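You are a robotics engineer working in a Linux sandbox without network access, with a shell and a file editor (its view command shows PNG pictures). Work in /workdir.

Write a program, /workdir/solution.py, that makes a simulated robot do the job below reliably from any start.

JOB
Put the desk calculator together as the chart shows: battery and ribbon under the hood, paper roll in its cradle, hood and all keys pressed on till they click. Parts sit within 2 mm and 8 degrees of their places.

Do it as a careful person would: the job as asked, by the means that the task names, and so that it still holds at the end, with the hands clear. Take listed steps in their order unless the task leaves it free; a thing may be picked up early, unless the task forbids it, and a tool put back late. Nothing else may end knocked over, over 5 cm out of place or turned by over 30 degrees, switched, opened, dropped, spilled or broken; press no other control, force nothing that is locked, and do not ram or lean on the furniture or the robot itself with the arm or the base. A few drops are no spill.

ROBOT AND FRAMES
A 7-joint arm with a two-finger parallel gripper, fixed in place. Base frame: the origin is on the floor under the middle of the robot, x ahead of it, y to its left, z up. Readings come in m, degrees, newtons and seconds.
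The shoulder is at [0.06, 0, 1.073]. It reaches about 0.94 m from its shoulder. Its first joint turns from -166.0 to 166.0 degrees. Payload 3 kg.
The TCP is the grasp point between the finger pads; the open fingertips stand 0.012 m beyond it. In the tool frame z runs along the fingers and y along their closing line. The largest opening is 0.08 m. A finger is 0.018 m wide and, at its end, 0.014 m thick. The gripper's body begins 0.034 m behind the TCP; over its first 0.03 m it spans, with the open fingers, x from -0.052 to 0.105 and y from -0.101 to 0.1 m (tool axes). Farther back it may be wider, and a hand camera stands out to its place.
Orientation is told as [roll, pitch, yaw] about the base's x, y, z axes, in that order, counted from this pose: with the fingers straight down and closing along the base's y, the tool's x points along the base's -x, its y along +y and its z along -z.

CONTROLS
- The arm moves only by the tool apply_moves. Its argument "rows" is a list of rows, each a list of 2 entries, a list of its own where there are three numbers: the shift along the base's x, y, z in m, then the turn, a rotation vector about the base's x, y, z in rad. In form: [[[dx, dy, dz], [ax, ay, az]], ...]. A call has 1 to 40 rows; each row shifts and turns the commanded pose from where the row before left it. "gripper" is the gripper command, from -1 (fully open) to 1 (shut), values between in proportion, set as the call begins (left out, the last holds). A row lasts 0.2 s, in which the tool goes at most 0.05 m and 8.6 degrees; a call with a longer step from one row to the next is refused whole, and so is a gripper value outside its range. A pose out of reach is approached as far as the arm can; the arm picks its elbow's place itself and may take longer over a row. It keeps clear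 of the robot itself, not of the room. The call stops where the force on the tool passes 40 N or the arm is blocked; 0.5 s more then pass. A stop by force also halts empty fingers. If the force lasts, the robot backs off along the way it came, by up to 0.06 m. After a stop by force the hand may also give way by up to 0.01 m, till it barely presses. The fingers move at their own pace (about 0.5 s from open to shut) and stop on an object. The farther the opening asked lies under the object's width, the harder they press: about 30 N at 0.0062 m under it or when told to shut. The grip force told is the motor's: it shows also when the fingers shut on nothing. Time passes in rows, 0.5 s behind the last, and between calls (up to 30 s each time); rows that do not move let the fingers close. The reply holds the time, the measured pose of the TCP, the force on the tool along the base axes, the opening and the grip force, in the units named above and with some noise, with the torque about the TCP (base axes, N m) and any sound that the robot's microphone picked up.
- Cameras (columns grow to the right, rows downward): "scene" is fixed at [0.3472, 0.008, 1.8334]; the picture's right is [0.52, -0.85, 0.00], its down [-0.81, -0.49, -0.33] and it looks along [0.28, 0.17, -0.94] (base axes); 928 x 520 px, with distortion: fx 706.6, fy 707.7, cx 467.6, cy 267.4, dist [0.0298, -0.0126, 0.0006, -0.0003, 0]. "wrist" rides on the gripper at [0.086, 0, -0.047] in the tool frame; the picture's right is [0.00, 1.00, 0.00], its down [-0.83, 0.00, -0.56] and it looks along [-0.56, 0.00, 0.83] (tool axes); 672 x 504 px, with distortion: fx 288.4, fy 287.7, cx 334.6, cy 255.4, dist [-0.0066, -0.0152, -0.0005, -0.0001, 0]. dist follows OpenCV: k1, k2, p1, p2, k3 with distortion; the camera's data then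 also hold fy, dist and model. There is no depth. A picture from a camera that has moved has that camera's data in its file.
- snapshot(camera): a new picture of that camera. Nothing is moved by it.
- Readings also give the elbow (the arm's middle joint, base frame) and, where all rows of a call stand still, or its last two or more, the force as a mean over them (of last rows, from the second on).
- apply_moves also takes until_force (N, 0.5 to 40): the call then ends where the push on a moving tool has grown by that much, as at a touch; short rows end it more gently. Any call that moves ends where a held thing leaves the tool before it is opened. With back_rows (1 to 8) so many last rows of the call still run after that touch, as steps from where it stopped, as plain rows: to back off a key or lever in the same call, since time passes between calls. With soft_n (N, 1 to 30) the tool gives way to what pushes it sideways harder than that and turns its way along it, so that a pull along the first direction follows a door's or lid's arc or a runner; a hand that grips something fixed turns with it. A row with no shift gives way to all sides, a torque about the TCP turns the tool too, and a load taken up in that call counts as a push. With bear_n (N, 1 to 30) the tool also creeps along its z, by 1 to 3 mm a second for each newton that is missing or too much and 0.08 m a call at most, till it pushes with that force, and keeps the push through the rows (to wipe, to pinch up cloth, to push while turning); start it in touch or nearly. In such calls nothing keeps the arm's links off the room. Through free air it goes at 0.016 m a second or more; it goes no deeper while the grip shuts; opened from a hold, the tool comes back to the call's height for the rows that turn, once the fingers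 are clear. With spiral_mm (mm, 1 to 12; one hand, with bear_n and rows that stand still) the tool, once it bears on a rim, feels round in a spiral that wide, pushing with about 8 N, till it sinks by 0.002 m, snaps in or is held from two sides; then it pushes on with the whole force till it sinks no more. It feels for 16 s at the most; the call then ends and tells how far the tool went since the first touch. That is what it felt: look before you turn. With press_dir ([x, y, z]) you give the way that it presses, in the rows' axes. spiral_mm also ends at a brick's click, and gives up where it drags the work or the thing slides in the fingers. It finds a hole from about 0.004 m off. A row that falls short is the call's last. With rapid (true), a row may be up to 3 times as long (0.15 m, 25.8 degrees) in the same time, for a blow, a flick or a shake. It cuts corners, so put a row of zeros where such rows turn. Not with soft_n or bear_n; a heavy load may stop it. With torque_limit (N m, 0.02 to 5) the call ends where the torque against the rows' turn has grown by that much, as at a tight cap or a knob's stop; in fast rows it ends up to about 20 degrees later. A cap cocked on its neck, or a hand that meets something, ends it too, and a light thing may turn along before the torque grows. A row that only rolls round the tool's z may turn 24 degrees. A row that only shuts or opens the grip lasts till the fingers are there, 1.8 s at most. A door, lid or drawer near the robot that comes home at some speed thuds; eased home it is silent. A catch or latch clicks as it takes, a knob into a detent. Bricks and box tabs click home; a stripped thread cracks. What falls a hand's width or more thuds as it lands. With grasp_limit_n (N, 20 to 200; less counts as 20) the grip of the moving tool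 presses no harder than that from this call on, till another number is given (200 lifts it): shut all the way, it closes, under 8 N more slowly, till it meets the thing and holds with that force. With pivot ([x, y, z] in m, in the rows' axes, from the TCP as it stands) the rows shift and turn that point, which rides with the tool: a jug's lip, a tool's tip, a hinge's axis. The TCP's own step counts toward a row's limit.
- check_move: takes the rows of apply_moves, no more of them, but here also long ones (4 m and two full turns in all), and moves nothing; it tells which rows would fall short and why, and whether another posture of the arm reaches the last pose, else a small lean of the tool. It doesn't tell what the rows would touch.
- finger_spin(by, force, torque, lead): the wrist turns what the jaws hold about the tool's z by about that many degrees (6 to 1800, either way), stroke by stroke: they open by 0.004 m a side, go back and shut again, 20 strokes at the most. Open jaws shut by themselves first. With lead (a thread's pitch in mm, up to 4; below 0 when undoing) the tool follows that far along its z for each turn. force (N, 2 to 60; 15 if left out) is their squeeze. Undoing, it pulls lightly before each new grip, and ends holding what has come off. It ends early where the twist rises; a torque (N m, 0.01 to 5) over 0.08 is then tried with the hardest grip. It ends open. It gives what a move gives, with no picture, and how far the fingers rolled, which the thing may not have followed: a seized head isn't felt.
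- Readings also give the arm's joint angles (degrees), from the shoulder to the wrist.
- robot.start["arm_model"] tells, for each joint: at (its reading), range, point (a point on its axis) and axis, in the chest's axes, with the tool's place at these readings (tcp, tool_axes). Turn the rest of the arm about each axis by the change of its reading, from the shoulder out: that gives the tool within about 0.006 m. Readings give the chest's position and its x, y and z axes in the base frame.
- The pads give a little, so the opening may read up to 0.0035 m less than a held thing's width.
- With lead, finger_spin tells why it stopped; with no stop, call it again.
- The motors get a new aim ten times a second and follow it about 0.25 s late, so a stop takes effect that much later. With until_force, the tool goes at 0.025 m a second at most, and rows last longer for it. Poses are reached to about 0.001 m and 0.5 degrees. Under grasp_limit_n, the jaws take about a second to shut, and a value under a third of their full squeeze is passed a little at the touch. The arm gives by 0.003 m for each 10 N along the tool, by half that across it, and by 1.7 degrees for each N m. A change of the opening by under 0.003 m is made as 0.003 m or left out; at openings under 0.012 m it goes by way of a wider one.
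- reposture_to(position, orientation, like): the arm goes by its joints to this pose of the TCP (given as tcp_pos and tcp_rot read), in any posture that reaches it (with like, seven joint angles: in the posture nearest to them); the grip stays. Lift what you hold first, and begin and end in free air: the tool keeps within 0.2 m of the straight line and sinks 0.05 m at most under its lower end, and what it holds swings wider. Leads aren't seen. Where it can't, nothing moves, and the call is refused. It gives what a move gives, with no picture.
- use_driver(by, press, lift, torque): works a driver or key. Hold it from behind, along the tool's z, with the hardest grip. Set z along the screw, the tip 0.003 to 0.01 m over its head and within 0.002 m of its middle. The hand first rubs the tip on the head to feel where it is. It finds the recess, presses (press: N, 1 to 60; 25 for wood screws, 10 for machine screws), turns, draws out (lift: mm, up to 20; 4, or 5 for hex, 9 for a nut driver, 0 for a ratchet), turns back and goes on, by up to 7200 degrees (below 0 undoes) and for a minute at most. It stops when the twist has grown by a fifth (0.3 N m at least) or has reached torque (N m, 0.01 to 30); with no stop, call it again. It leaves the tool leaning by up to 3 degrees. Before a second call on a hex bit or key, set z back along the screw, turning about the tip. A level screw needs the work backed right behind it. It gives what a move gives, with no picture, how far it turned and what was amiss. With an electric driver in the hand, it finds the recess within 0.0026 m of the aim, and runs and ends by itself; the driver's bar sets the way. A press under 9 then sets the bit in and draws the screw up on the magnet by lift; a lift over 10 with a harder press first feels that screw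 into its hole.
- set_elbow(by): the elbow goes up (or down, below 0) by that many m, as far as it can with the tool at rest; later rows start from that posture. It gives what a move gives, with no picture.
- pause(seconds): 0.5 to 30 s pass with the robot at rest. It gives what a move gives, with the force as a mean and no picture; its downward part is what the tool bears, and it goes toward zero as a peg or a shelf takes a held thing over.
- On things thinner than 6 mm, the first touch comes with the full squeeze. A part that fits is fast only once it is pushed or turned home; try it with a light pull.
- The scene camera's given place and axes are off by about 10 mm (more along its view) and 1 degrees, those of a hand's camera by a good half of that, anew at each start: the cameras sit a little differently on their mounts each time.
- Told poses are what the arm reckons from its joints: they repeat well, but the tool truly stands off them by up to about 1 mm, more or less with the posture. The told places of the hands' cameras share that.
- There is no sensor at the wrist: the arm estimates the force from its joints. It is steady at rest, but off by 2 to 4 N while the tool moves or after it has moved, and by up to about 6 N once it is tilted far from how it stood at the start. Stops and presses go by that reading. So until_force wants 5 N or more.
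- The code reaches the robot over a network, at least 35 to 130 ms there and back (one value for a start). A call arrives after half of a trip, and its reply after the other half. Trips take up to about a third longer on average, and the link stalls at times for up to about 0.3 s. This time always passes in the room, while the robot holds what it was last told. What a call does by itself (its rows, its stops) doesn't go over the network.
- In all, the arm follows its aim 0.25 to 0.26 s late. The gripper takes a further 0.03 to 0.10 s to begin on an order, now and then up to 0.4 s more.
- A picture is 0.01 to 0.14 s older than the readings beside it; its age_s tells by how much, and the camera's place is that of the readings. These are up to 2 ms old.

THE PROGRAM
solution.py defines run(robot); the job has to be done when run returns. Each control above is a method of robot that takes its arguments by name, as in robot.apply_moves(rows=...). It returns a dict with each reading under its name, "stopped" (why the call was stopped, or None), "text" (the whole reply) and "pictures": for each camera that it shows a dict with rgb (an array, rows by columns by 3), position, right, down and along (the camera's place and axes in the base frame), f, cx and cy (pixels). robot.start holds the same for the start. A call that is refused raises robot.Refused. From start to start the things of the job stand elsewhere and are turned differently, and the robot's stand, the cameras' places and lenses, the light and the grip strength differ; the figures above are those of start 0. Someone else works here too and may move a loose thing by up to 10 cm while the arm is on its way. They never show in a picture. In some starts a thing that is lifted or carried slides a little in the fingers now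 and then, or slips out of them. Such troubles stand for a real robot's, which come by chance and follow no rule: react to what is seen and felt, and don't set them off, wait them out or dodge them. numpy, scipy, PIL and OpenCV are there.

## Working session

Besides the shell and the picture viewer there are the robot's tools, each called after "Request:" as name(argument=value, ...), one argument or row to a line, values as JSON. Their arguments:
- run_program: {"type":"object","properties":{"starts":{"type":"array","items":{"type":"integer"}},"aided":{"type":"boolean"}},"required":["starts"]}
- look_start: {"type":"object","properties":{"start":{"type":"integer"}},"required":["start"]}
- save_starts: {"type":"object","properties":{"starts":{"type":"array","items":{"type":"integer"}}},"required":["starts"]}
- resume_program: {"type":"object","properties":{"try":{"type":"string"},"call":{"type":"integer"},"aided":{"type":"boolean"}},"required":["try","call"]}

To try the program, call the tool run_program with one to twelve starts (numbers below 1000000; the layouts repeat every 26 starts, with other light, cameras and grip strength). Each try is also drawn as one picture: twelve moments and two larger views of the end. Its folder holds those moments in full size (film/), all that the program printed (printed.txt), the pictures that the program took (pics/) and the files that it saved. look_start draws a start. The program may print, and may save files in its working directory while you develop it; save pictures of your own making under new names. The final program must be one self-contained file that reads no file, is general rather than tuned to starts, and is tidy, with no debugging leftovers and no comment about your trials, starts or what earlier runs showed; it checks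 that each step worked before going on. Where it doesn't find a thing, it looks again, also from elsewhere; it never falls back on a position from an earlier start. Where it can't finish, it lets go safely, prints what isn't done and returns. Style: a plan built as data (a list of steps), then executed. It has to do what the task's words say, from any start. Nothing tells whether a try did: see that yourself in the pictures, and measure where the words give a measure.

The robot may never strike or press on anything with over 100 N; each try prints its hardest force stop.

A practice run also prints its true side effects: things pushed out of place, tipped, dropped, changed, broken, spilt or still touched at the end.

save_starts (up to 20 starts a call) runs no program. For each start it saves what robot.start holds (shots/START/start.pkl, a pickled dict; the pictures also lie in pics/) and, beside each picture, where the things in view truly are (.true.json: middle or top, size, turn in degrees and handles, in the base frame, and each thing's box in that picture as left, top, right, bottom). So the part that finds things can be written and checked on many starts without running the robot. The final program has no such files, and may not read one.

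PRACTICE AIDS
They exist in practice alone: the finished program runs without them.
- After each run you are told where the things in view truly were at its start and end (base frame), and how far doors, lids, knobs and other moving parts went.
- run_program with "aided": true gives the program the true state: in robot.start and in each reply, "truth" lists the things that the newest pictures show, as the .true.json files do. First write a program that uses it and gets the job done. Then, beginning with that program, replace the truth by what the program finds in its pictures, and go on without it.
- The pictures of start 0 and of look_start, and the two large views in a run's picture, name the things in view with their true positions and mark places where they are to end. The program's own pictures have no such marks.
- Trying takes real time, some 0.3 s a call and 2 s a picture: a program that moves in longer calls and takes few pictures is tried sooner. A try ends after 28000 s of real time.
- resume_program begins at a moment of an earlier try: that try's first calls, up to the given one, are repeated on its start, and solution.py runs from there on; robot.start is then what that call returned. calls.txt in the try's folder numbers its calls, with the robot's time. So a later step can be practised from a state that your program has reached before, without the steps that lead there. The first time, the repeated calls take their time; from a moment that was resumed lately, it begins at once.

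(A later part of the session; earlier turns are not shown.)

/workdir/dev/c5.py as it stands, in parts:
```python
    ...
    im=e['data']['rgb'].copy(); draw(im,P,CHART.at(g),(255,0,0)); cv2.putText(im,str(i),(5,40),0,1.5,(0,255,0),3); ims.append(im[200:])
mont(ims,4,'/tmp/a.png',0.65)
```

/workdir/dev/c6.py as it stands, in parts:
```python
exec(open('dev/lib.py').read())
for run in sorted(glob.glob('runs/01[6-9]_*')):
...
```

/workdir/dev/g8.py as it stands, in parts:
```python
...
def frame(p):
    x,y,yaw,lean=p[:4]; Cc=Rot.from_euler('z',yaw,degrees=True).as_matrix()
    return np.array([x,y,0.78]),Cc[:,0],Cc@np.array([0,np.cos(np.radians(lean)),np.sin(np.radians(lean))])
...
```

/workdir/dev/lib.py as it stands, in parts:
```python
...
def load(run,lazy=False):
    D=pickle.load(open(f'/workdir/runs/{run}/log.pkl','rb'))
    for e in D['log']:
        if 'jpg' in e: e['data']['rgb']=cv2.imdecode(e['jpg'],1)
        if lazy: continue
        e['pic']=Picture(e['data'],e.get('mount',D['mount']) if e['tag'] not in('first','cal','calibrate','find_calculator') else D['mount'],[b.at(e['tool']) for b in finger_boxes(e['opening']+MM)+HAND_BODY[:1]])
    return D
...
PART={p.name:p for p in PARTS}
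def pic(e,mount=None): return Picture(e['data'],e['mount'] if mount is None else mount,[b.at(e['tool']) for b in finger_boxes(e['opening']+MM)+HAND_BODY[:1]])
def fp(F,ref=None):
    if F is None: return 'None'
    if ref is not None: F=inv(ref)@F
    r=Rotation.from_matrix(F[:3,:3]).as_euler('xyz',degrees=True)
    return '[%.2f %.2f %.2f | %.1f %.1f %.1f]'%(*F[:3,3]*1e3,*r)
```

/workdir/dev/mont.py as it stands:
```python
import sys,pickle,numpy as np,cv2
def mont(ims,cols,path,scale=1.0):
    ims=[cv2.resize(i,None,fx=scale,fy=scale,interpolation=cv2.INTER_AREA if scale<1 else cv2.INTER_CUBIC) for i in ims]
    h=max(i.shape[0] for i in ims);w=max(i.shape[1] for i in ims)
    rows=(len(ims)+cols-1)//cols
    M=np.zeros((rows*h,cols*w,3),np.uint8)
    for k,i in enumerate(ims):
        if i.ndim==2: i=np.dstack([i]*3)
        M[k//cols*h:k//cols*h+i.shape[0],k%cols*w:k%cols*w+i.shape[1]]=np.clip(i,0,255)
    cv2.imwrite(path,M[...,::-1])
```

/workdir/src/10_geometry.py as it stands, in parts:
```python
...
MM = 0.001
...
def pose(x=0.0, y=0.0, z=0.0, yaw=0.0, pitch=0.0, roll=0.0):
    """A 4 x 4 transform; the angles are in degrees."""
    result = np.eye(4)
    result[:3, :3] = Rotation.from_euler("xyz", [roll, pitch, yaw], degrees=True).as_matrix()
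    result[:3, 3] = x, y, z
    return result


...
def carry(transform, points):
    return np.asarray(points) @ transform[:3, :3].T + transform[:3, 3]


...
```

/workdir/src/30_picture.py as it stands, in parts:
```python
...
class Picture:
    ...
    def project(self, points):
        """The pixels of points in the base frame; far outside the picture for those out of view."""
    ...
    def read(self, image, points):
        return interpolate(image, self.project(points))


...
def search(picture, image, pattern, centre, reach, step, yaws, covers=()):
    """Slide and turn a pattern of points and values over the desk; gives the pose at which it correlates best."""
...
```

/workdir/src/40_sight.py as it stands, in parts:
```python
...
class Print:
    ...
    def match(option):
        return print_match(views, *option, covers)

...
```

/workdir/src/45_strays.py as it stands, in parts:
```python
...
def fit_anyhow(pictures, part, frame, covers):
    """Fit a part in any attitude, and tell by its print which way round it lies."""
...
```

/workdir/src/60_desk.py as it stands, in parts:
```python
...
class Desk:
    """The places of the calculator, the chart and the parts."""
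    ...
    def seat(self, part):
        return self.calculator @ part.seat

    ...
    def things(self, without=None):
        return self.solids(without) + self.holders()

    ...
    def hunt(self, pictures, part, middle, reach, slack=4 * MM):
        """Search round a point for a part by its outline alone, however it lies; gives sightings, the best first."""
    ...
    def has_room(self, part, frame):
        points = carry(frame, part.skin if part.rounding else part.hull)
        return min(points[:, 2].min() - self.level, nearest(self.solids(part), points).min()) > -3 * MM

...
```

```bash
cd /workdir; sed -n 125,152p runs/026_start33/dev.txt | cut -c1-200; echo; sed -n 718,740p runs/026_start35/dev.txt | cut -c1-250; echo; grep -n "TROUBLE install" runs/026*/dev.txt | cut -c1-160 | grep -v start40
```

```text
     -> fit_part ('[-0.23 -1.10 0.06 | 0.7 -0.1 0.2]', 0.57, 0.92)
     -> sits_right ('ribbon', True)
 install:hood real 223
  pick:hood real 223
   approach:hood real 223
     -> plan_grip ('[0.00 30.29 24.40 | 0.0 -20.0 -90.0]', 'seat', 63, 51)
   #84 t128 n14 op63  [419.47 2.18 125.03 | 0.1 -20.0 65.3] e(0.1 0.1 0.0) w62.7 F(-1 0 0) q(3 -16 -36)  
   #85 look 30
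     -> notice hood:0.92 4:0.95
   #86 t131 n5   [409.98 -20.25 64.09 | 0.1 -20.0 65.3] e(0.3 0.1 -0.2) w62.7 F(-0 -0 -0) q(4 -14 -41)  
   #87 look 31
     -> examine ('hood', 0.95, '[0.05 -0.17 -0.21 | 0.2 -0.1 0.0]')
     -> examine ('hood', 1.0, '[0.01 -0.17 -0.02 | -0.0 0.0 -0.0]')
   #88 t132 n1   [409.09 -20.03 50.79 | 0.1 -20.0 65.3] e(-0.5 0.1 -0.3) w62.7 F(-0 0 1) q(3 -14 -41)  
   #89 t134 n8  uf [409.66 -19.80 25.09 | 0.1 -20.0 65.3] e(0.0 0.3 -0.0) w62.7 F(-0 -0 1) q(3 -13 -41)  
   #90 t136 n1 op0  [409.66 -19.94 25.09 | 0.1 -20.0 65.3] e(0.1 0.2 0.0) w51.0 F(-0 0 1) q(3 -13 -41)  
     -> pick [0.00 30.11 24.40 | 0.0 -20.0 -90.0]True
  insert:hood real 237
   #91 t141 n22   [65.34 -70.38 86.25 | -0.2 -20.1 90.1] e(0.4 -0.3 2.9) w50.7 F(0 1 7) q(20 -2 -66)  
   #92 t142 n2   [65.69 -70.74 85.75 | -0.2 -20.1 90.1] e(0.8 -0.6 2.3) w50.7 F(-1 -1 5) q(20 -2 -66)  
   #93 t143 n3   [65.77 -69.96 84.55 | -0.2 -19.8 89.8] e(0.8 0.2 1.2) w50.7 F(1 -1 7) q(20 -2 -66)  
   #94 look 32
     -> fit_part ('[-0.28 0.81 0.04 | -0.1 -0.4 0.5]', 0.24, 0.22)
     -> fit_calculator ('[-0.00 -0.06 -0.26 | 0.0 -0.1 0.2]', 0.84, 63)
   #95 t144 n1   [65.31 -70.98 77.15 | -0.1 -19.8 89.5] e(0.3 -0.9 4.8) w50.7 F(1 1 0) q(19 -1 -67)  stopped in row 1: the force on the tool passed its limit at 40 N (the readings are from after the s
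     TROUBLE insert:hood a move was stopped: stopped in row 1: the force on the tool passed its limit at 40 N (the readings are from after the stop); the commanded pose is now the measured one
     TROUBLE install:hood a move was stopped: stopped in row 1: the force on the tool passed its limit at 40 N (the readings are from after the stop); the commanded pose is now the measured one
 recover real 254

     -> notice 4:0.98 6:0.90
   #414 t752 n5   [150.95 -59.39 50.57 | -0.3 10.0 -15.3] e(-0.1 0.3 -0.5) w24.5 F(0 -1 0) q(34 -15 55)  
   #415 look 99
     -> examine ('4', 0.91, '[0.05 -0.01 0.42 | 0.0 -0.1 -0.2]')
     -> examine ('4', 0.84, '[0.30 0.00 0.45 | 0.1 -0.1 -0.1]')
   #416 t754 n1   [151.52 -59.11 38.57 | -0.2 10.0 -15.3] e(0.5 0.6 0.1) w24.5 F(-1 -3 1) q(33 -14 54)  
   #417 t756 n6  uf [150.90 -59.46 20.97 | 0.0 9.6 -15.8] e(-0.2 0.2 -0.5) w24.5 F(-1 -2 0) q(32 -13 53)  
   #418 t757 n1 op0  [150.83 -59.39 21.07 | 0.0 9.6 -15.8] e(-0.2 0.3 -0.4) w18.0 F(-1 -1 1) q(32 -13 53)  
     -> pick [-6.03 0.00 20.58 | 0.0 10.0 180.0]False
  set_down real 1047
     -> free_place ('[551.52 158.73 779.92 | 0.0 0.0 119.7]', '[551.52 158.73 779.92 | 0.0 0.0 119.7]')
   #419 t758 n5   [171.24 -61.46 32.48 | 0.0 9.6 -15.8] e(-0.2 -0.6 -0.2) w18.0 F(-0 -1 -0) q(31 -14 53)  
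   #420 t761 n8  uf [171.82 -60.76 21.18 | 0.0 9.6 -15.8] e(0.3 0.1 1.0) w18.0 F(-0 -3 0) q(30 -13 52)  stopped in row 8: the force on the tool passed its limit at 40 N (the readings are from after the stop); the commanded pose is now the measured on
   #421 t762 n1 op28  [171.89 -60.83 21.08 | 0.0 9.6 -15.8] e(0.1 -0.1 -0.1) w28.0 F(1 -3 1) q(30 -13 52)  
   #422 t763 n3   [171.86 -61.25 60.78 | 0.0 9.6 -15.8] e(0.1 -0.5 -0.4) w28.0 F(0 -1 -0) q(32 -16 55)  
  pick:4 real 1054
   approach:4 real 1054
     -> plan_grip ('[0.00 0.00 21.10 | 0.0 0.0 0.0]', 'seat', 31, 2)
   #423 t769 n27 op31  [107.62 -43.05 121.64 | -0.3 0.0 164.2] e(-0.2 -0.2 0.5) w31.0 F(1 -2 -0) q(18 6 -94)  
   #424 look 100
     -> notice 4:0.94
   #425 t771 n5   [165.95 -58.80 51.08 | -0.2 0.0 164.2] e(-0.1 0.0 0.1) w31.0 F(-0 -1 -1) q(16 1 -101)  
   #426 look 101

runs/026_start30/dev.txt:656:     TROUBLE install:6 a move was stopped: stopped in row 19: the held thing left the tool; the commanded pose is now the measured 
runs/026_start30/dev.txt:707:     TROUBLE install:6 the hand cannot get at the 6
runs/026_start30/dev.txt:730:     TROUBLE install:6 the hand cannot get at the 6
runs/026_start30/dev.txt:753:     TROUBLE install:6 the hand cannot get at the 6
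runs/026_start30/dev.txt:887:     TROUBLE install:6 the hand cannot get at the 6
runs/026_start30/dev.txt:910:     TROUBLE install:6 the hand cannot get at the 6
runs/026_start30/dev.txt:933:     TROUBLE install:6 the hand cannot get at the 6
runs/026_start30/dev.txt:956:     TROUBLE install:6 the hand cannot get at the 6
runs/026_start31/dev.txt:734:     TROUBLE install:6 a move was stopped: stopped in row 6: the held thing left the tool; the commanded pose is now the measured o
runs/026_start31/dev.txt:828:     TROUBLE install:5 a move was stopped: stopped in row 8: the held thing left the tool; the commanded pose is now the measured o
runs/026_start33/dev.txt:151:     TROUBLE install:hood a move was stopped: stopped in row 1: the force on the tool passed its limit at 40 N (the readings are fr
runs/026_start33/dev.txt:797:     TROUBLE install:5 the 5 did not go home
runs/026_start34/dev.txt:207:     TROUBLE install:roll the roll slid in the fingers
runs/026_start35/dev.txt:127:     TROUBLE install:battery the battery slid in the fingers
runs/026_start35/dev.txt:224:     TROUBLE install:hood the hood slid in the fingers
runs/026_start36/dev.txt:213:     TROUBLE install:roll a move was stopped: stopped in row 9: the held thing left the tool; the commanded pose is now the measure
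runs/026_start37/dev.txt:103:     TROUBLE install:battery the battery does not go in
runs/026_start53/dev.txt:155:     TROUBLE install:hood the hood does not go in
```

```bash
cd /workdir; cat > dev/s2.py <<'E'
import re,glob,sys,collections
for f in sorted(glob.glob('runs/0*_start*/dev.txt')):
    run=f.split('/')[1]
    if int(run[:3])<int(sys.argv[1]): continue
    L=open(f).read().split('\n'); out=[]; first=[]
    for i,l in enumerate(L):
        m=re.match(r'\s+press:(\S+) real',l)
        if not m or m.group(1) in('battery','ribbon'): continue
        j=i+1; seg=[]
        while j<len(L) and L[j].startswith('   #'): seg.append(L[j]); j+=1
        F=[(re.search(r'F\((\S+) (\S+) (\S+)\)',s).groups(),('snap' in s or 'click' in s),s) for s in seg if 'F(' in s]
        k=[n for n,x in enumerate(F) if x[1]]
        side=max([max(abs(int(x[0][0])),abs(int(x[0][1]))) for x in F] or [0])
        out.append((m.group(1)+'=' if m.group(1)=='hood' else '')+(F[k[0]][0][2] if k else 'X')+'/%d'%side)
        u=[x for x in F if ' uf ' in x[2]]
        if u: first.append('%.1f'%(float(re.search(r'e\(\S+ \S+ (\S+)\)',u[0][2]).group(1))-2))
    print(run,' '.join(out)); 
    if len(sys.argv)>2: print('      ',' '.join(first))
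E
python3 dev/s2.py 19 1
```

```text
019_start0 hood=23/7 19/5 13/5 19/4 18/6 13/4 15/4
       1.2 2.0 2.0 1.7 1.6 2.0 2.5
019_start16 
       
019_start17 
       
019_start23 
       
019_start24 hood=27/7 19/4 25/6 19/5 13/3 16/4 11/2 17/4 18/5 17/3 22/7
       0.9 1.0 1.5 1.3 1.5 1.4 1.7 1.4 1.2 1.2 1.2
019_start25 hood=22/7 17/4 17/7 25/7 23/8 22/4 23/5 22/4 22/5 23/7 12/5
       0.6 0.7 1.2 0.8 1.1 1.2 1.0 1.1 0.9 1.1 1.3
022_start26 hood=24/5 27/7 22/5 15/3 25/4 21/5 23/6 13/5 19/3 13/2 20/4 19/4 26/5 28/7 21/3
       1.0 1.4 1.2 1.1 1.0 1.2 1.3 1.3 1.3 0.9 1.5 1.3 1.5 1.4 1.3
022_start27 
       
022_start28 hood=21/5 23/6 23/6 18/5 13/5 22/7 11/4 11/4 22/5 19/6 25/7 12/2 22/5 21/5 12/5
       0.9 1.4 1.7 1.3 1.3 1.7 1.6 1.3 1.3 1.4 1.7 1.8 1.7 1.6 1.6
022_start32 hood=23/4 20/4 20/5 13/4 20/3 14/4 X/1 14/4 14/4 19/7 13/1 26/6 20/4 16/5 20/3
       0.6 1.2 1.4 1.2 0.9 1.3 -0.2 1.4 1.0 1.2 1.2 1.3 1.0 1.5 1.1
026_start29 hood=21/7 22/7 12/6 18/5 16/6 16/6 14/10 20/9 17/8 13/7 15/6 15/6 16/7 22/9 22/7
       1.6 1.4 1.3 1.8 1.3 1.6 1.6 1.0 1.7 1.8 1.4 1.9 1.5 1.5 1.7
026_start30 hood=23/6 X/2 17/5 20/6 16/5 17/5 15/5 16/5 17/7 22/4 16/5 21/7 23/6 17/5
       0.9 -0.1 1.2 1.4 1.2 1.6 1.0 1.3 1.3 1.1 1.5 1.1 1.3 1.3
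026_start31 hood=24/8 20/5 X/1 11/4 25/9 19/6 19/8 24/6 24/7 17/5 17/6 22/5 12/5 13/2 23/9
       0.7 1.2 0.3 1.0 1.6 1.5 1.4 1.4 1.3 1.7 1.2 1.8 1.2 1.4 1.4
026_start33 hood=23/7 19/3 11/5 19/5 17/3 24/7 10/4 23/5 22/6 18/4 17/5 19/4 13/4 18/5 X/6 X/6
       0.7 1.3 1.1 1.3 1.0 1.0 1.6 1.1 1.0 1.5 1.5 1.3 1.3 1.1 6.8 6.9
026_start34 hood=22/5 23/6 18/5 23/6 13/4 12/4 22/7 22/5 23/6 20/4 20/7 22/6 17/6 17/5 10/5
       1.0 1.4 1.6 1.3 1.3 1.5 1.7 1.3 1.6 1.2 1.7 1.5 1.6 1.6 1.6
026_start35 hood=21/4 15/5 15/4 16/3 23/7 20/6 19/6 26/5 20/6 19/7 24/6 12/6 21/4 16/5 21/5
       0.9 1.2 1.2 1.2 1.0 1.0 1.2 1.4 1.0 1.3 1.1 1.4 1.3 1.1 1.2
026_start36 hood=24/7 17/2 18/5 28/5 13/5 19/5 18/5 16/4 12/2 19/4 11/5 16/4 17/4 22/5 23/5
       1.0 1.5 1.5 1.1 1.3 1.5 1.8 1.5 1.2 1.5 1.3 1.5 1.7 1.3 1.4
026_start37 hood=23/6 18/4 11/5 19/3 24/7 20/6 14/5 17/4 23/6 18/4 18/4 23/6 18/5 18/4 22/5
       0.8 1.2 1.5 0.9 0.8 1.5 1.3 1.0 1.2 1.0 1.3 1.2 1.2 0.9 1.3
026_start38 hood=23/5 23/5 13/4 14/4 25/4 15/5 18/3 19/3 12/4 18/6 23/6 24/5 13/5 20/6 24/5
       0.7 1.2 1.1 1.2 1.1 1.1 1.1 0.7 0.8 1.1 0.9 1.1 0.9 0.8 0.7
026_start39 hood=23/6 20/3 22/4 23/5 19/3 20/3 19/3 20/5 27/5 22/5 19/4 20/5 15/4 16/3 15/2
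       1.3 1.7 1.6 2.3 1.7 1.6 1.5 1.9 1.8 1.9 2.0 1.7 1.5 1.5 2.1
026_start40 hood=26/5 22/7 18/4 20/6 19/5 19/5 24/7 17/6 X/10 X/7 22/6 19/6 19/6 19/7 17/5
       0.6 1.1 1.5 1.2 1.2 1.5 1.5 1.5 -0.2 0.0 1.4 1.5 1.1 1.2 1.5
026_start53 hood=25/7 19/6 17/6 12/4 21/5 15/5 22/7 21/8 16/6 13/5 12/5 18/5 23/4 15/3 12/4
       0.7 1.1 1.2 1.2 1.0 0.9 1.2 0.9 1.3 1.2 1.0 1.1 1.0 1.0 1.3
```

```bash
cd /workdir; cat > dev/v5.py <<'E'
# v5.py run idxs x y z(calc frame mm) half_px scale : crops round a point
exec(open('dev/lib.py').read())
ims=[]
for a in sys.argv[2:]:
    run,idx,xyz=a.split(':'); D=load(run,True)
    for i in eval('['+idx+']'):
        e=D['log'][i]; P=pic(e); u=P.project(carry(e['calc'],np.array(eval(xyz))*MM))
        im=cv2.getRectSubPix(e['data']['rgb'],(130,130),tuple(map(float,u))); im=cv2.resize(im,None,fx=3,fy=3,interpolation=cv2.INTER_CUBIC)
        cv2.putText(im,'%s %d'%(run[4:],i),(5,20),0,0.7,(0,255,0),2); ims.append(im)
mont(ims,int(sys.argv[1]),'/tmp/a.png',1)
E
grep -n "look\|hunt\|-> study" runs/026_start30/dev.txt | awk -F: '$1>650 && $1<735' | cut -c1-220; python3 dev/v5.py 4 026_start33:101,102,103,104:-53,-22,52 026_start40:83,84,85,86:-11,-25,50
```

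```text
660:   #381 look 92
663:   #383 look 93
666:   #385 look 94
669:   #387 look 95
672:     -> hunt [('0.95', '[423.08 549.50 821.82 | 1.4 1.4 -49.6]'), ('0.58', '[589.31 628.32 826.30 | -99.6 0.0 31.9]'), ('0.41', '[587.60 648.64 815.58 | -90.9 4.7 40.9]')]
675:   #389 look 96
679:   #393 look 97
681:   #395 look 98
683:   #397 look 99
685:     -> hunt [('0.87', '[422.82 549.26 821.50 | 0.4 0.3 -49.5]'), ('0.41', '[434.12 531.52 846.72 | -100.3 -10.5 -22.5]'), ('0.38', '[442.51 564.39 851.87 | 88.8 -5.4 -42.4]')]
686:     -> study (True, '[423.08 549.50 821.82 | 1.4 1.4 -49.6]', '[422.82 549.26 821.50 | 0.4 0.3 -49.5]')
694:   #401 look 100
696:   #403 look 101
698:   #405 look 102
700:   #407 look 103
702:     -> hunt [('0.88', '[423.00 549.48 821.78 | 1.7 0.4 -49.4]'), ('0.40', '[442.45 564.67 852.29 | 88.9 -8.2 -42.0]'), ('0.35', '[424.17 545.82 840.61 | 90.2 0.7 59.5]')]
703:     -> study (True, '[422.82 549.26 821.50 | 0.4 0.3 -49.5]', '[423.00 549.48 821.78 | 1.7 0.4 -49.4]')
717:   #412 look 104
719:   #414 look 105
721:   #416 look 106
723:   #418 look 107
725:     -> hunt [('0.87', '[422.97 549.49 821.73 | 1.7 0.3 -49.5]'), ('0.39', '[442.39 564.73 852.42 | 86.4 82.3 -46.1]'), ('0.38', '[425.51 547.62 843.19 | 94.8 8.2 48.0]')]
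726:     -> study (True, '[423.00 549.48 821.78 | 1.7 0.4 -49.4]', '[422.97 549.49 821.73 | 1.7 0.3 -49.5]')
```

View /tmp/a.png

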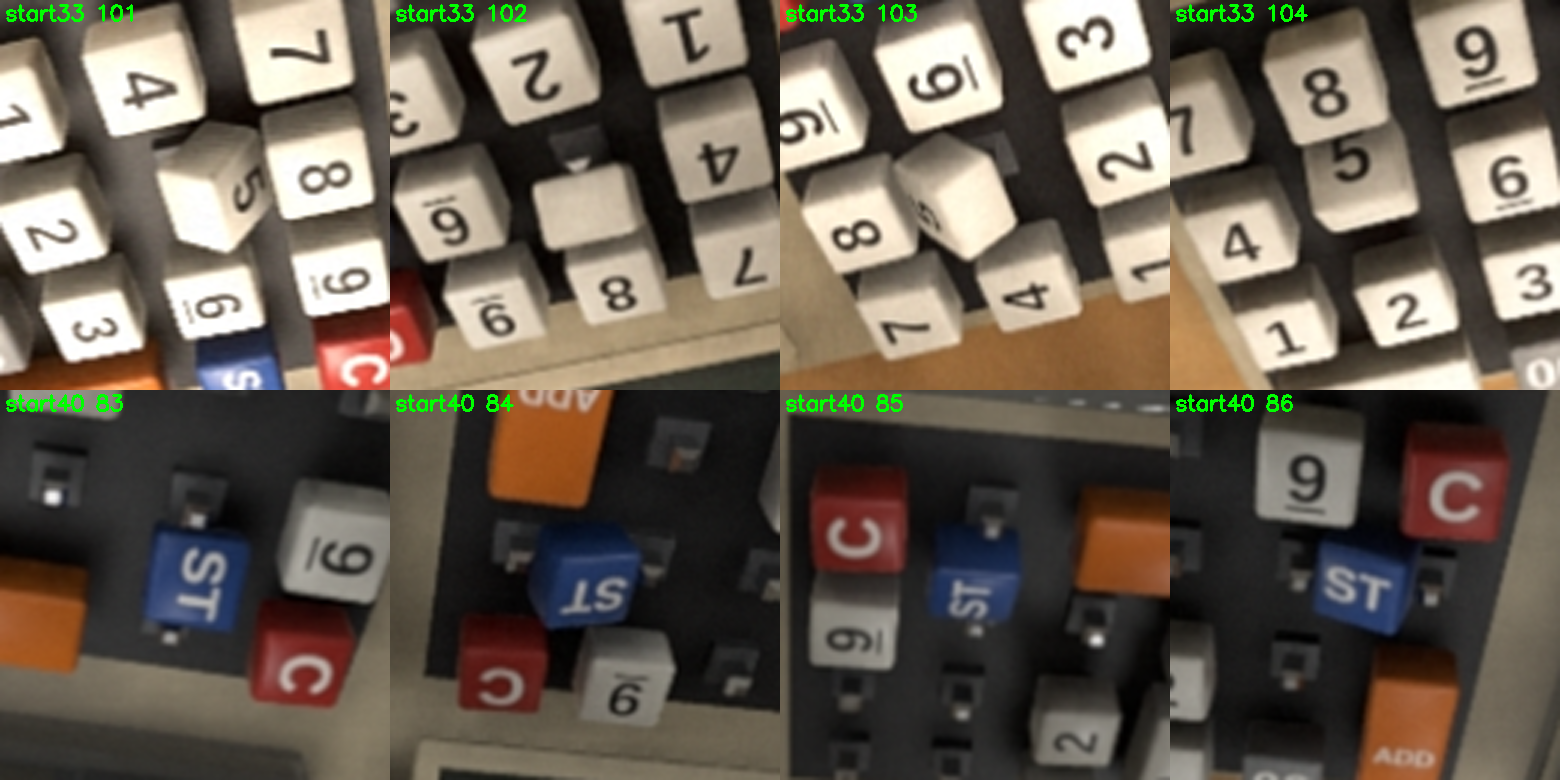

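```bash
cd /workdir; cat dev/exp5.py; cat dev/x1.py; cat > dev/t1.py <<'E'
exec(open('dev/lib.py').read())
D=load('026_start33',True); E=D['log'][101:105]; pics=[pic(e) for e in E]
d=Desk(); d.calculator=E[0]['calc']; d.chart=D['chart']; d.seated=[PART[n] for n in E[0]['seated']]
p=PART['5']; cov=d.things(p)
for roll in (-20,-35,-50,-65,-80):
  for y in (-20,-17):
    g=d.calculator@pose(-53*MM,y*MM,52*MM,0,0,roll)@inv(p.middle)
    t=time.time(); s=fit_anyhow(pics,p,g,cov); print(roll,y,'%.2f'%s.score,fp(s.frame@p.middle,d.calculator),d.has_room(p,s.frame),'%.1f'%(time.time()-t))
t=time.time(); r=d.hunt(pics,p,carry(d.seat(p),[0,0,0.007]),0.025,np.inf); print(time.time()-t,[('%.2f'%s.score,fp(s.frame@p.middle,d.calculator)) for s in r])
E
python3 dev/t1.py
```

```text
# deliberate drops
_ins=Job.insert; DONE=set(); RNG=[None]
def insert(self,part):
    arm,desk=self.arm,self.desk
    if RNG[0] is None: RNG[0]=np.random.default_rng(int(abs(desk.calculator[0,3])*1e6))
    rng=RNG[0]
    if part in DONE or rng.random()>PDROP: 
        DONE.add(part); return _ins(self,part)
    DONE.add(part)
    here=arm.tool[:3,3].copy()
    if rng.random()<PCALC:
        p=carry(desk.calculator,[*rng.uniform((-100,-100),(60,35))*MM,0.0]); h=0.11+rng.uniform(0,0.01)
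    else:
        c=desk.calculator[:3,3]; p=here+(c-here)*rng.uniform(0.1,0.4); p[2]=desk.level; q=carry(inv(desk.chart),p); q[1]=np.clip(q[1],-0.2,-0.1); p=carry(desk.chart,q); h=rng.uniform(0.05,0.11)
    goal=hand_at(within_reach(p+[0,0,h+part.height],0.74),heading(arm.tool),rng.choice([0,20,35,45]) if isinstance(part,Key) else rng.choice([0,20]))
    while desk.clearance(hand(goal,0.06))<0.025: goal=raised(goal,0.01)
    d=carry(pose(yaw=rng.uniform(0,360)),[0.02,0,0])
    self.travel(pose(*-d)@goal)
    arm.follow(arm.path([pose(*d)@goal],0.012),opening=arm.opening+0.016)
    arm.aim=arm.tool
    arm.set_opening(0)
    say('   DROPPED',part.name)
    raise Trouble('test drop')
Job.insert=insert
PDROP,PCALC=0.3,0.4
exec(open('dev/lib.py').read())
import os
for run in sys.argv[1:]:
  for d in sorted(glob.glob(f'runs/{run}_*')):
    D=pickle.load(open(d+'/log.pkl','rb')); L=D['log']
    # per picture with truth of seated things: offset from the calculator frame then believed
    acc={}
    for e in L:
        if not e['truth'] or e['calc'] is None or not e['tag'].endswith(tuple('inspect:'+n for n in PART)) and 'review' not in e['tag']: continue
        for n in e['seated']:
            for t in e['truth']:
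                if t['name'].startswith(NAMES[n]):
                    o=carry(inv(e['calc']@PART[n].seat),t['centre'])*1e3
                    acc.setdefault('key' if isinstance(PART[n],Key) else n,[]).append(o[:2])
        for t in e['truth']:
            if 'calculator' in t['name'] and 'roll' not in t['name'] and 'chart' not in t['name']: acc.setdefault('calc',[]).append(carry(inv(e['calc']),t['centre'])[:2]*1e3)
    print(d[5:],' '.join('%s(%.1f %.1f)'%(k,*np.mean(v,0)) for k,v in sorted(acc.items())))
-20 -20 0.62 [-52.49 -17.10 52.50 | 148.3 -5.7 0.6] True 0.2
-20 -17 0.97 [-52.79 -17.34 50.07 | -52.3 0.2 0.8] True 0.2
-35 -20 0.97 [-52.76 -17.43 50.16 | -52.9 -0.5 0.8] True 0.2
-35 -17 0.97 [-52.79 -17.35 50.07 | -52.4 0.2 0.8] True 0.1
-50 -20 0.97 [-52.75 -17.43 50.16 | -52.9 -0.6 0.7] True 0.2
-50 -17 0.97 [-52.76 -17.44 50.14 | -53.1 -0.5 0.7] True 0.2
-65 -20 0.97 [-52.77 -17.46 50.10 | -53.5 -0.4 0.8] True 0.2
-65 -17 0.97 [-52.76 -17.46 50.10 | -53.5 -0.5 0.8] True 0.2
-80 -20 0.59 [-52.94 -19.31 47.36 | 80.4 -0.9 -178.9] True 0.2
-80 -17 0.61 [-52.60 -17.67 49.71 | 106.9 -14.5 12.6] True 0.2
3.084270715713501 [('0.56', '[-53.04 -19.23 47.13 | -80.0 0.9 0.5]'), ('0.36', '[-47.57 -1.81 70.62 | 178.5 8.6 73.3]'), ('0.31', '[-47.99 -43.47 77.54 | 11.2 82.5 31.6]'), ('0.25', '[-68.30 -46.71 74.44 | -86.8 0.7 -50.1]'), ('0.24', '[-72.91 -19.47 70.71 | -179.3 -12.0 47.6]'), ('0.00', '[-24.73 -25.02 61.50 | -0.1 -0.0 90.0]'), ('0.00', '[-53.03 -53.29 61.45 | -0.1 -0.0 90.0]'), ('0.00', '[-81.30 -25.00 61.43 | -0.1 -0.0 90.0]')]
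```

```bash
cd /workdir; sed -n 140,172p runs/026_start53/dev.txt | cut -c1-180; echo; sed -n 88,120p runs/026_start37/dev.txt | cut -c1-180; echo; grep -n -B12 "TROUBLE insert:ribbon" runs/019_start25/dev.txt | cut -c1-180
```

```text
     -> examine ('hood', 0.9, '[-0.09 -0.86 0.50 | 0.1 -0.0 -0.0]')
   #91 t141 n1   [-26.98 -347.09 50.68 | 0.0 -0.3 3.9] e(0.6 -0.4 0.5) w62.9 F(2 -2 0) q(62 -6 -36)  
   #92 t144 n8  uf [-27.18 -346.48 24.18 | 0.0 -0.3 3.9] e(0.3 0.2 -0.0) w62.9 F(2 -2 1) q(63 -8 -37)  
   #93 t145 n1 op0  [-27.75 -346.92 24.18 | 0.0 -0.3 3.5] e(-0.3 -0.2 -0.1) w50.9 F(1 -1 1) q(63 -8 -36)  
     -> pick [-0.00 -0.24 24.68 | 0.0 0.0 90.0]True
  insert:hood real 241
   #94 t150 n23   [64.61 -40.55 84.00 | 0.2 0.1 89.8] e(-0.4 -0.3 0.3) w50.7 F(1 -0 -0) q(75 11 -89)  
   #95 look 32
     -> fit_part ('[0.04 1.35 -0.69 | 3.5 -0.3 0.5]', 0.42, 0.0)
     -> fit_calculator ('[-0.05 -0.01 0.26 | -0.0 -0.0 0.0]', 0.9, 55)
   #96 t151 n1   [64.96 -40.46 72.93 | 0.2 0.1 89.8] e(-0.0 -0.2 0.3) w50.7 F(-2 -2 -0) q(75 11 -89)  
   #97 t153 n9  uf [64.78 -38.96 65.03 | 0.1 -0.0 89.9] e(-0.2 1.3 3.4) w50.7 F(-2 -2 6) q(75 11 -89)  
   #98 t159 n3  spiral [63.68 -39.02 65.33 | -0.6 -0.0 89.8] e(-1.4 1.2 3.6) w50.7 F(-0 -1 6) q(74 12 -88)  stopped in row 3: it sank and bears again, or is held from two sides; th
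   #99 t160 n2   [63.68 -39.02 65.33 | -0.6 -0.0 89.8] e(0.0 0.0 0.0) w50.7 F(-0 2 2) q(74 12 -88)  
     TROUBLE insert:hood the hood does not go in
     TROUBLE install:hood the hood does not go in
 recover real 270
   #100 t161 n2   [63.26 -39.16 95.03 | -0.5 -0.0 89.8] e(-0.4 -0.1 -0.3) w50.7 F(2 -1 -1) q(74 12 -88)  
  set_down real 272
     -> free_place ('[438.57 637.15 779.81 | 0.0 0.0 86.6]', '[438.57 637.15 779.81 | 0.0 0.0 86.6]')
   #101 t166 n20   [-18.97 -330.78 36.42 | -0.2 0.1 89.9] e(-0.2 -0.0 0.0) w50.7 F(-0 1 1) q(52 10 -113)  
   #102 t168 n8  uf [-18.74 -331.07 27.62 | -0.1 0.1 89.9] e(-0.0 -0.3 3.7) w50.7 F(0 -1 2) q(52 10 -112)  TOUCH  8: the force on the tool changed by
   #103 t169 n1 op61  [-18.74 -331.07 27.52 | -0.1 0.1 89.9] e(0.0 -0.3 -0.1) w60.6 F(0 -2 2) q(52 10 -112)  
   #104 t170 n3   [-18.29 -331.07 67.32 | -0.1 -0.0 89.9] e(0.5 -0.3 -0.3) w60.6 F(1 -1 -1) q(52 10 -113)  
 install:hood real 285
  pick:hood real 285
   approach:hood real 285
     -> plan_grip ('[0.00 0.00 24.70 | 0.0 0.0 90.0]', 'seat', 63, 6)
   #105 t172 n4 op63  [-18.30 -306.47 124.64 | -0.1 0.1 89.9] e(0.4 -0.2 0.2) w63.6 F(1 -1 -0) q(52 12 -111)  
   #106 look 33
     -> notice hood:0.93 2:0.96 ST:0.90 6:0.88 0:0.87 8:0.82 7:0.92
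   #107 t174 n5   [-18.46 -333.28 63.42 | -0.1 0.1 89.9] e(-0.4 -0.1 0.0) w63.6 F(0 0 0) q(51 11 -112)  
   #108 look 34

   #63 look 25
     -> examine ('battery', 0.95, '[-0.29 -0.22 0.50 | -0.0 -0.1 -1.7]')
     -> examine ('battery', 0.92, '[0.00 -0.07 0.09 | 0.0 -0.1 -0.0]')
   #64 t103 n1   [240.74 -85.86 42.04 | -0.1 0.1 -52.6] e(0.3 0.0 -0.2) w38.7 F(-3 2 1) q(62 -21 84)  
   #65 t105 n7  uf [240.43 -85.66 20.84 | -0.1 0.1 -52.5] e(-0.0 0.2 -0.4) w38.7 F(-2 2 1) q(62 -20 84)  
   #66 t106 n1 op0  [240.53 -85.66 20.84 | -0.1 0.1 -52.5] e(0.1 0.2 -0.4) w25.5 F(-2 2 1) q(62 -20 84)  
     -> pick [-0.00 -0.15 20.53 | 0.0 0.0 90.0]True
  insert:battery real 186
   #67 t111 n23   [64.77 -66.98 80.15 | 0.1 -0.1 89.8] e(-0.2 -0.1 0.4) w25.2 F(-3 0 -0) q(51 6 -30)  
   #68 look 26
     -> fit_part ('[0.20 -1.25 3.01 | 4.2 -0.0 -0.0]', 0.45, 0.17)
     -> fit_calculator ('[-0.12 -0.55 1.10 | 0.1 0.0 0.1]', 0.88, 76)
   #69 t112 n1   [64.18 -66.51 69.26 | -0.0 0.1 90.2] e(-0.8 0.3 0.5) w25.2 F(-3 -0 0) q(53 5 -31)  
   #70 t115 n10  uf [64.98 -66.53 59.56 | -0.0 -0.0 90.2] e(-0.0 0.3 2.8) w25.2 F(-2 0 1) q(53 5 -31)  TOUCH  10: the force on the tool changed b
     TROUBLE insert:battery the battery does not go in
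     TROUBLE install:battery the battery does not go in
 recover real 201
   #71 t116 n2   [64.67 -66.09 89.56 | 0.1 -0.0 90.2] e(-0.3 0.7 -0.0) w25.2 F(-3 1 -1) q(52 5 -31)  
  set_down real 202
     -> free_place ('[551.09 474.60 780.15 | 0.0 0.0 0.4]', '[551.09 474.60 780.15 | 0.0 0.0 0.4]')
   #72 t119 n12   [240.65 -85.53 32.59 | 0.1 -0.0 90.2] e(0.3 0.1 -0.2) w25.2 F(-3 1 1) q(41 4 -44)  
   #73 t121 n8  uf [240.95 -85.24 23.59 | -0.0 -0.0 90.2] e(0.6 0.4 3.3) w25.2 F(-3 0 6) q(41 4 -44)  
   #74 t123 n1 op35  [240.95 -85.34 23.49 | 0.1 -0.0 90.2] e(0.6 0.4 3.2) w35.4 F(-3 -0 1) q(41 4 -44)  
   #75 t124 n3   [240.33 -86.10 60.39 | -0.0 -0.0 90.2] e(-0.0 -0.4 0.1) w35.4 F(-4 1 1) q(40 4 -44)  
 install:battery real 212
  pick:battery real 212
   approach:battery real 212
     -> plan_grip ('[0.00 0.00 20.90 | 0.0 0.0 90.0]', 'seat', 38, 3)
   #76 t125 n5 op38  [240.06 -26.13 120.72 | 0.1 -0.0 90.2] e(0.0 0.2 -0.3) w38.4 F(-3 1 -0) q(44 5 -41)  
   #77 look 27
     -> notice battery:0.98 ribbon:0.94 2:0.88 ST:0.90 4:0.95 8:0.96 0:0.96 1:0.97
   #78 t128 n5   [241.23 -86.60 55.39 | -0.0 -0.0 90.2] e(0.3 -0.2 0.0) w38.4 F(-4 2 -0) q(40 5 -44)  
   #79 look 28

290-   #175 t381 n7  uf [248.06 -77.06 21.62 | 0.0 -0.0 -27.5] e(0.0 -0.0 -0.1) w41.3 F(0 0 1) q(73 -26 64)  
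291-   #176 t382 n1 op0  [248.06 -77.06 21.72 | 0.0 -0.1 -27.5] e(0.0 -0.0 0.0) w29.1 F(-0 0 1) q(73 -26 64)  
292-     -> pick [0.00 0.06 20.93 | 0.0 0.0 90.0]True
293-  insert:ribbon real 586
294-   #177 t386 n20   [64.77 -12.72 79.84 | -0.1 0.3 90.0] e(-0.2 0.2 -0.3) w28.9 F(1 0 1) q(74 -6 -25)  
295-   #178 look 61
296-     -> fit_part ('[0.04 0.21 3.44 | 0.7 0.0 -0.2]', 0.07, 0.51)
297-     -> fit_calculator ('[0.02 -0.06 0.12 | -0.0 0.0 0.1]', 0.94, 98)
298-   #179 t387 n1   [65.32 -12.72 69.13 | -0.1 0.2 90.1] e(0.3 0.2 -0.0) w28.9 F(-0 0 0) q(73 -6 -25)  
299-   #180 t390 n10  uf [65.23 -12.52 61.73 | -0.1 0.2 90.1] e(0.2 0.4 4.6) w28.9 F(-1 -0 1) q(73 -6 -25)  TOUCH  10: the force on the tool changed b
300-   #181 t398 n3  spiral [63.91 -14.20 61.33 | -0.5 -0.0 89.4] e(-1.1 -1.3 -0.4) w28.9 F(-0 1 6) q(73 -5 -24)  stopped in row 3: it sank and bears again, or is held from two sid
301-   #182 t399 n2   [63.90 -14.40 61.33 | -0.4 -0.0 89.4] e(-0.0 -0.2 -0.0) w28.9 F(-0 0 0) q(73 -5 -24)  
302:     TROUBLE insert:ribbon the ribbon does not go in
```

```bash
cd /workdir; grep -h "sits_right" runs/02[26]*/dev.txt runs/019*/dev.txt | sort | uniq -c | sort -k5 | grep False; grep -h "sits_right" runs/02[26]*/dev.txt runs/019*/dev.txt | wc -l; grep -B1 "sits_right.*False" runs/02[26]*/dev.txt runs/019*/dev.txt | cut -c1-150 | head -60; for n in battery ribbon hood roll; do echo $n; grep -h -B1 "sits_right ('$n'" runs/026*/dev.txt | grep fit_part | cut -c18-90 | head -30; done
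```

```text
      1      -> sits_right ('battery', False)
      1      -> sits_right ('hood', False)
531
runs/026_start36/dev.txt-     -> fit_part ('[0.54 2.30 -0.05 | 1.3 -0.2 0.5]', 0.76, 0.95)
runs/026_start36/dev.txt:     -> sits_right ('battery', False)
--
runs/026_start36/dev.txt-     -> fit_part ('[0.28 -2.24 0.17 | -0.9 0.4 -0.5]', 0.76, -0.11)
runs/026_start36/dev.txt:     -> sits_right ('hood', False)
battery
('[-0.14 0.60 0.15 | 0.0 -0.0 0.1]', 0.65, 0.96)
('[-0.19 -0.28 0.16 | -0.1 -0.5 -0.0]', 0.76, 0.97)
('[-0.18 -0.55 0.03 | 0.0 0.0 -0.1]', 0.67, 0.97)
('[0.25 -1.17 -0.11 | -0.1 -0.6 -0.0]', 0.72, 0.97)
('[-0.11 -0.53 0.04 | 0.1 -0.4 0.3]', 0.85, 0.96)
('[-0.34 0.64 -0.32 | 0.9 -0.1 -0.6]', 0.87, 0.95)
('[0.54 2.30 -0.05 | 1.3 -0.2 0.5]', 0.76, 0.95)
('[0.88 0.97 -0.36 | 1.4 0.4 0.4]', 0.76, 0.97)
('[-0.40 0.58 -0.30 | 0.3 -0.3 -0.1]', 0.8, 0.95)
('[-0.57 0.46 -0.37 | 0.6 -0.1 -0.3]', 0.8, 0.94)
('[-0.21 0.61 -0.28 | 0.8 -0.2 -0.0]', 0.83, 0.94)
('[0.06 0.63 0.06 | 0.7 0.2 -0.4]', 0.83, 0.98)
('[0.18 0.50 -0.24 | 0.2 -0.1 0.1]', 0.83, 0.96)
ribbon
('[0.15 -0.01 0.14 | 0.2 0.4 0.4]', 0.35, 0.93)
('[0.11 -0.04 -0.01 | 0.3 0.6 1.5]', 0.49, 0.92)
('[0.16 0.20 0.08 | -0.1 -0.9 -1.6]', 0.54, 0.93)
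('[-0.23 -1.10 0.06 | 0.7 -0.1 0.2]', 0.57, 0.92)
('[0.02 0.34 -0.57 | 0.3 -0.1 -0.4]', 0.75, 0.92)
('[0.44 0.61 -0.31 | 0.7 -0.0 0.1]', 0.66, 0.92)
('[0.47 0.79 -0.34 | 0.6 -0.4 -0.5]', 0.5, 0.94)
('[0.36 -0.32 0.37 | 0.2 -0.1 -0.1]', 0.46, 0.93)
('[0.79 0.43 -0.22 | 0.3 0.0 -0.6]', 0.7, 0.94)
('[0.11 0.67 -0.28 | 0.2 -0.3 -0.3]', 0.64, 0.92)
('[0.96 -0.68 0.02 | 0.3 -0.1 -0.8]', 0.54, 0.94)
('[0.61 -0.69 -0.11 | 0.4 -0.4 -0.4]', 0.59, 0.96)
hood
('[0.19 -0.70 0.25 | -0.2 -0.1 -0.1]', 0.48, -0.07)
('[0.16 0.48 -1.45 | 0.2 0.9 0.1]', 0.44, -0.07)
('[0.16 -0.55 0.31 | -0.1 -0.2 0.2]', 0.55, -0.17)
('[0.75 0.42 -0.43 | 0.2 -1.2 0.1]', 0.7, -0.03)
('[0.18 -0.65 0.21 | -0.4 -0.1 0.2]', 0.56, -0.07)
('[-0.30 0.02 -0.68 | 1.1 1.8 0.9]', 0.78, -0.05)
('[0.09 -0.69 0.25 | -0.5 -0.3 0.2]', 0.75, -0.07)
('[0.06 -0.62 0.19 | -0.6 -0.3 -0.1]', 0.72, -0.35)
('[0.30 0.47 -0.50 | -0.4 0.1 -0.2]', 0.81, -0.02)
('[0.05 -0.66 0.13 | -0.4 -0.1 0.1]', 0.67, -0.19)
('[-0.33 0.44 -0.78 | 0.4 1.7 0.4]', 0.74, -0.14)
('[0.28 -2.24 0.17 | -0.9 0.4 -0.5]', 0.76, -0.11)
('[0.06 0.16 0.05 | 1.5 1.1 0.4]', 0.83, -0.02)
('[0.11 0.09 -0.11 | 1.9 0.9 0.6]', 0.8, -0.02)
('[0.05 -0.58 0.36 | -0.2 -0.1 -0.1]', 0.62, -0.12)
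('[0.45 -0.03 0.05 | -0.1 -0.8 -0.2]', 0.82, -0.15)
('[-0.08 -0.64 0.30 | -0.2 0.2 0.2]', 0.74, -0.34)
('[0.58 0.73 -0.03 | -0.0 -0.7 0.2]', 0.75, -0.03)
('[0.20 -0.74 0.15 | -0.7 -0.2 -0.3]', 0.67, -0.13)
('[0.26 -0.49 -0.28 | 1.2 0.2 0.4]', 0.83, -0.11)
('[0.17 -0.71 0.30 | -0.3 0.1 -0.0]', 0.42, -0.23)
('[0.74 0.67 -0.00 | -0.2 -0.8 -0.0]', 0.75, -0.08)
('[0.83 -0.83 -0.28 | -1.4 -0.6 -0.5]', 0.69, -0.05)
('[-0.24 0.14 0.05 | 0.4 0.3 0.3]', 0.78, -0.04)
roll
('[-0.30 0.53 0.46 | 0.5 -0.0 0.2]', 0.88, -0.06)
('[-0.73 0.89 0.46 | 0.9 0.5 0.4]', 0.79, 0.19)
('[-0.04 0.62 0.64 | 0.4 0.0 0.1]', 0.79, -0.09)
('[0.79 0.79 0.09 | 0.7 -0.2 0.1]', 0.79, 0.08)
('[-0.33 0.50 0.40 | 0.1 0.3 0.1]', 0.93, -0.1)
('[-0.04 0.53 0.47 | 0.9 -0.1 -0.2]', 0.74, 0.16)
('[-0.39 0.58 0.34 | 1.0 0.1 0.2]', 0.94, -0.08)
('[0.08 0.37 0.39 | 0.6 0.3 0.2]', 1.0, -0.14)
('[0.59 0.52 0.06 | 0.5 0.3 0.1]', 0.86, -0.05)
('[-0.46 0.62 0.40 | 1.3 0.4 0.2]', 1.0, -0.06)
('[-0.04 0.71 0.04 | 0.4 0.1 0.1]', 0.86, 0.01)
('[-0.01 0.56 0.47 | 0.2 0.0 0.3]', 0.79, -0.05)
('[1.01 0.55 0.07 | 0.4 -0.2 0.1]', 0.73, 0.22)
('[0.13 0.46 0.36 | 1.0 0.2 0.1]', 0.92, -0.05)
('[1.54 0.92 0.04 | 0.9 -0.2 0.1]', 0.75, 0.08)
('[-0.51 0.88 0.45 | 1.3 -0.1 0.1]', 0.77, 0.03)
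('[0.32 0.94 -0.14 | 0.4 -0.3 0.0]', 0.7, 0.12)
('[0.20 0.32 0.37 | 0.4 -0.1 0.1]', 0.98, 0.04)
('[0.82 0.24 0.09 | 0.6 0.0 0.3]', 0.75, 0.28)
('[-0.40 0.58 0.46 | 0.5 -0.2 0.3]', 0.94, 0.09)
('[0.46 0.96 -0.10 | 0.4 -0.1 0.2]', 0.82, 0.01)
('[-0.16 0.45 0.48 | 0.2 0.0 0.0]', 0.9, -0.17)
('[-0.27 0.99 0.34 | 1.5 0.7 0.5]', 0.75, 0.1)
```

```bash
cd /workdir; python3 - <<'E'
import pickle
D=pickle.load(open('runs/026_start36/log.pkl','rb'))
e=D['log'][-1]
for t in e['truth']: print({k:t[k] for k in t if k not in('box',)})
E
ls runs/026_start36
```

```text
{'name': 'desk calculator', 'centre': [0.474, 0.46, 0.813], 'size': [0.21, 0.205, 0.066], 'yaw': -45.0, 'tilt': 0, 'foot_top_z': [0.78, 0.846]}
{'name': 'block battery', 'centre': [0.476, 0.368, 0.826], 'size': [0.026, 0.048, 0.018], 'yaw': -44.0, 'tilt': 2, 'foot_top_z': [0.816, 0.836]}
{'name': 'ribbon cassette', 'centre': [0.512, 0.404, 0.825], 'size': [0.03, 0.044, 0.018], 'yaw': -45.0, 'tilt': 0, 'foot_top_z': [0.816, 0.834]}
{'name': 'calculator paper roll', 'centre': [0.567, 0.46, 0.842], 'size': [0.057, 0.045, 0.045], 'yaw': 135.0, 'tilt': 13, 'foot_top_z': [0.815, 0.869]}
{'name': 'seven keycap', 'centre': [0.419, 0.518, 0.828], 'size': [0.019, 0.019, 0.014], 'yaw': -45.0, 'tilt': 0, 'foot_top_z': [0.821, 0.835]}
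{'name': 'eight keycap', 'centre': [0.439, 0.499, 0.828], 'size': [0.019, 0.019, 0.014], 'yaw': -45.0, 'tilt': 0, 'foot_top_z': [0.821, 0.835]}
{'name': 'nine keycap', 'centre': [0.459, 0.479, 0.828], 'size': [0.019, 0.019, 0.014], 'yaw': -45.0, 'tilt': 0, 'foot_top_z': [0.821, 0.835]}
{'name': 'clear keycap', 'centre': [0.479, 0.459, 0.828], 'size': [0.019, 0.019, 0.014], 'yaw': -45.0, 'tilt': 0, 'foot_top_z': [0.821, 0.835]}
{'name': 'four keycap', 'centre': [0.4, 0.499, 0.828], 'size': [0.019, 0.019, 0.014], 'yaw': -41.0, 'tilt': 0, 'foot_top_z': [0.821, 0.835]}
{'name': 'five keycap', 'centre': [0.419, 0.479, 0.828], 'size': [0.019, 0.019, 0.014], 'yaw': -45.0, 'tilt': 0, 'foot_top_z': [0.821, 0.835]}
{'name': 'six keycap', 'centre': [0.439, 0.459, 0.828], 'size': [0.019, 0.019, 0.014], 'yaw': -45.0, 'tilt': 0, 'foot_top_z': [0.821, 0.835]}
{'name': 'subtotal keycap', 'centre': [0.459, 0.439, 0.828], 'size': [0.019, 0.019, 0.014], 'yaw': -39.0, 'tilt': 0, 'foot_top_z': [0.821, 0.835]}
{'name': 'one keycap', 'centre': [0.38, 0.479, 0.828], 'size': [0.019, 0.019, 0.014], 'yaw': -45.0, 'tilt': 0, 'foot_top_z': [0.821, 0.835]}
{'name': 'two keycap', 'centre': [0.4, 0.459, 0.828], 'size': [0.019, 0.019, 0.014], 'yaw': -45.0, 'tilt': 0, 'foot_top_z': [0.821, 0.835]}
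{'name': 'three keycap', 'centre': [0.419, 0.439, 0.828], 'size': [0.019, 0.019, 0.014], 'yaw': -44.0, 'tilt': 0, 'foot_top_z': [0.821, 0.835]}
{'name': 'add keycap', 'centre': [0.429, 0.41, 0.828], 'size': [0.019, 0.047, 0.014], 'yaw': -45.0, 'tilt': 0, 'foot_top_z': [0.821, 0.835]}
calls.txt
dev.txt
film
film.png
log.pkl
pics
printed.txt
solution.py
```

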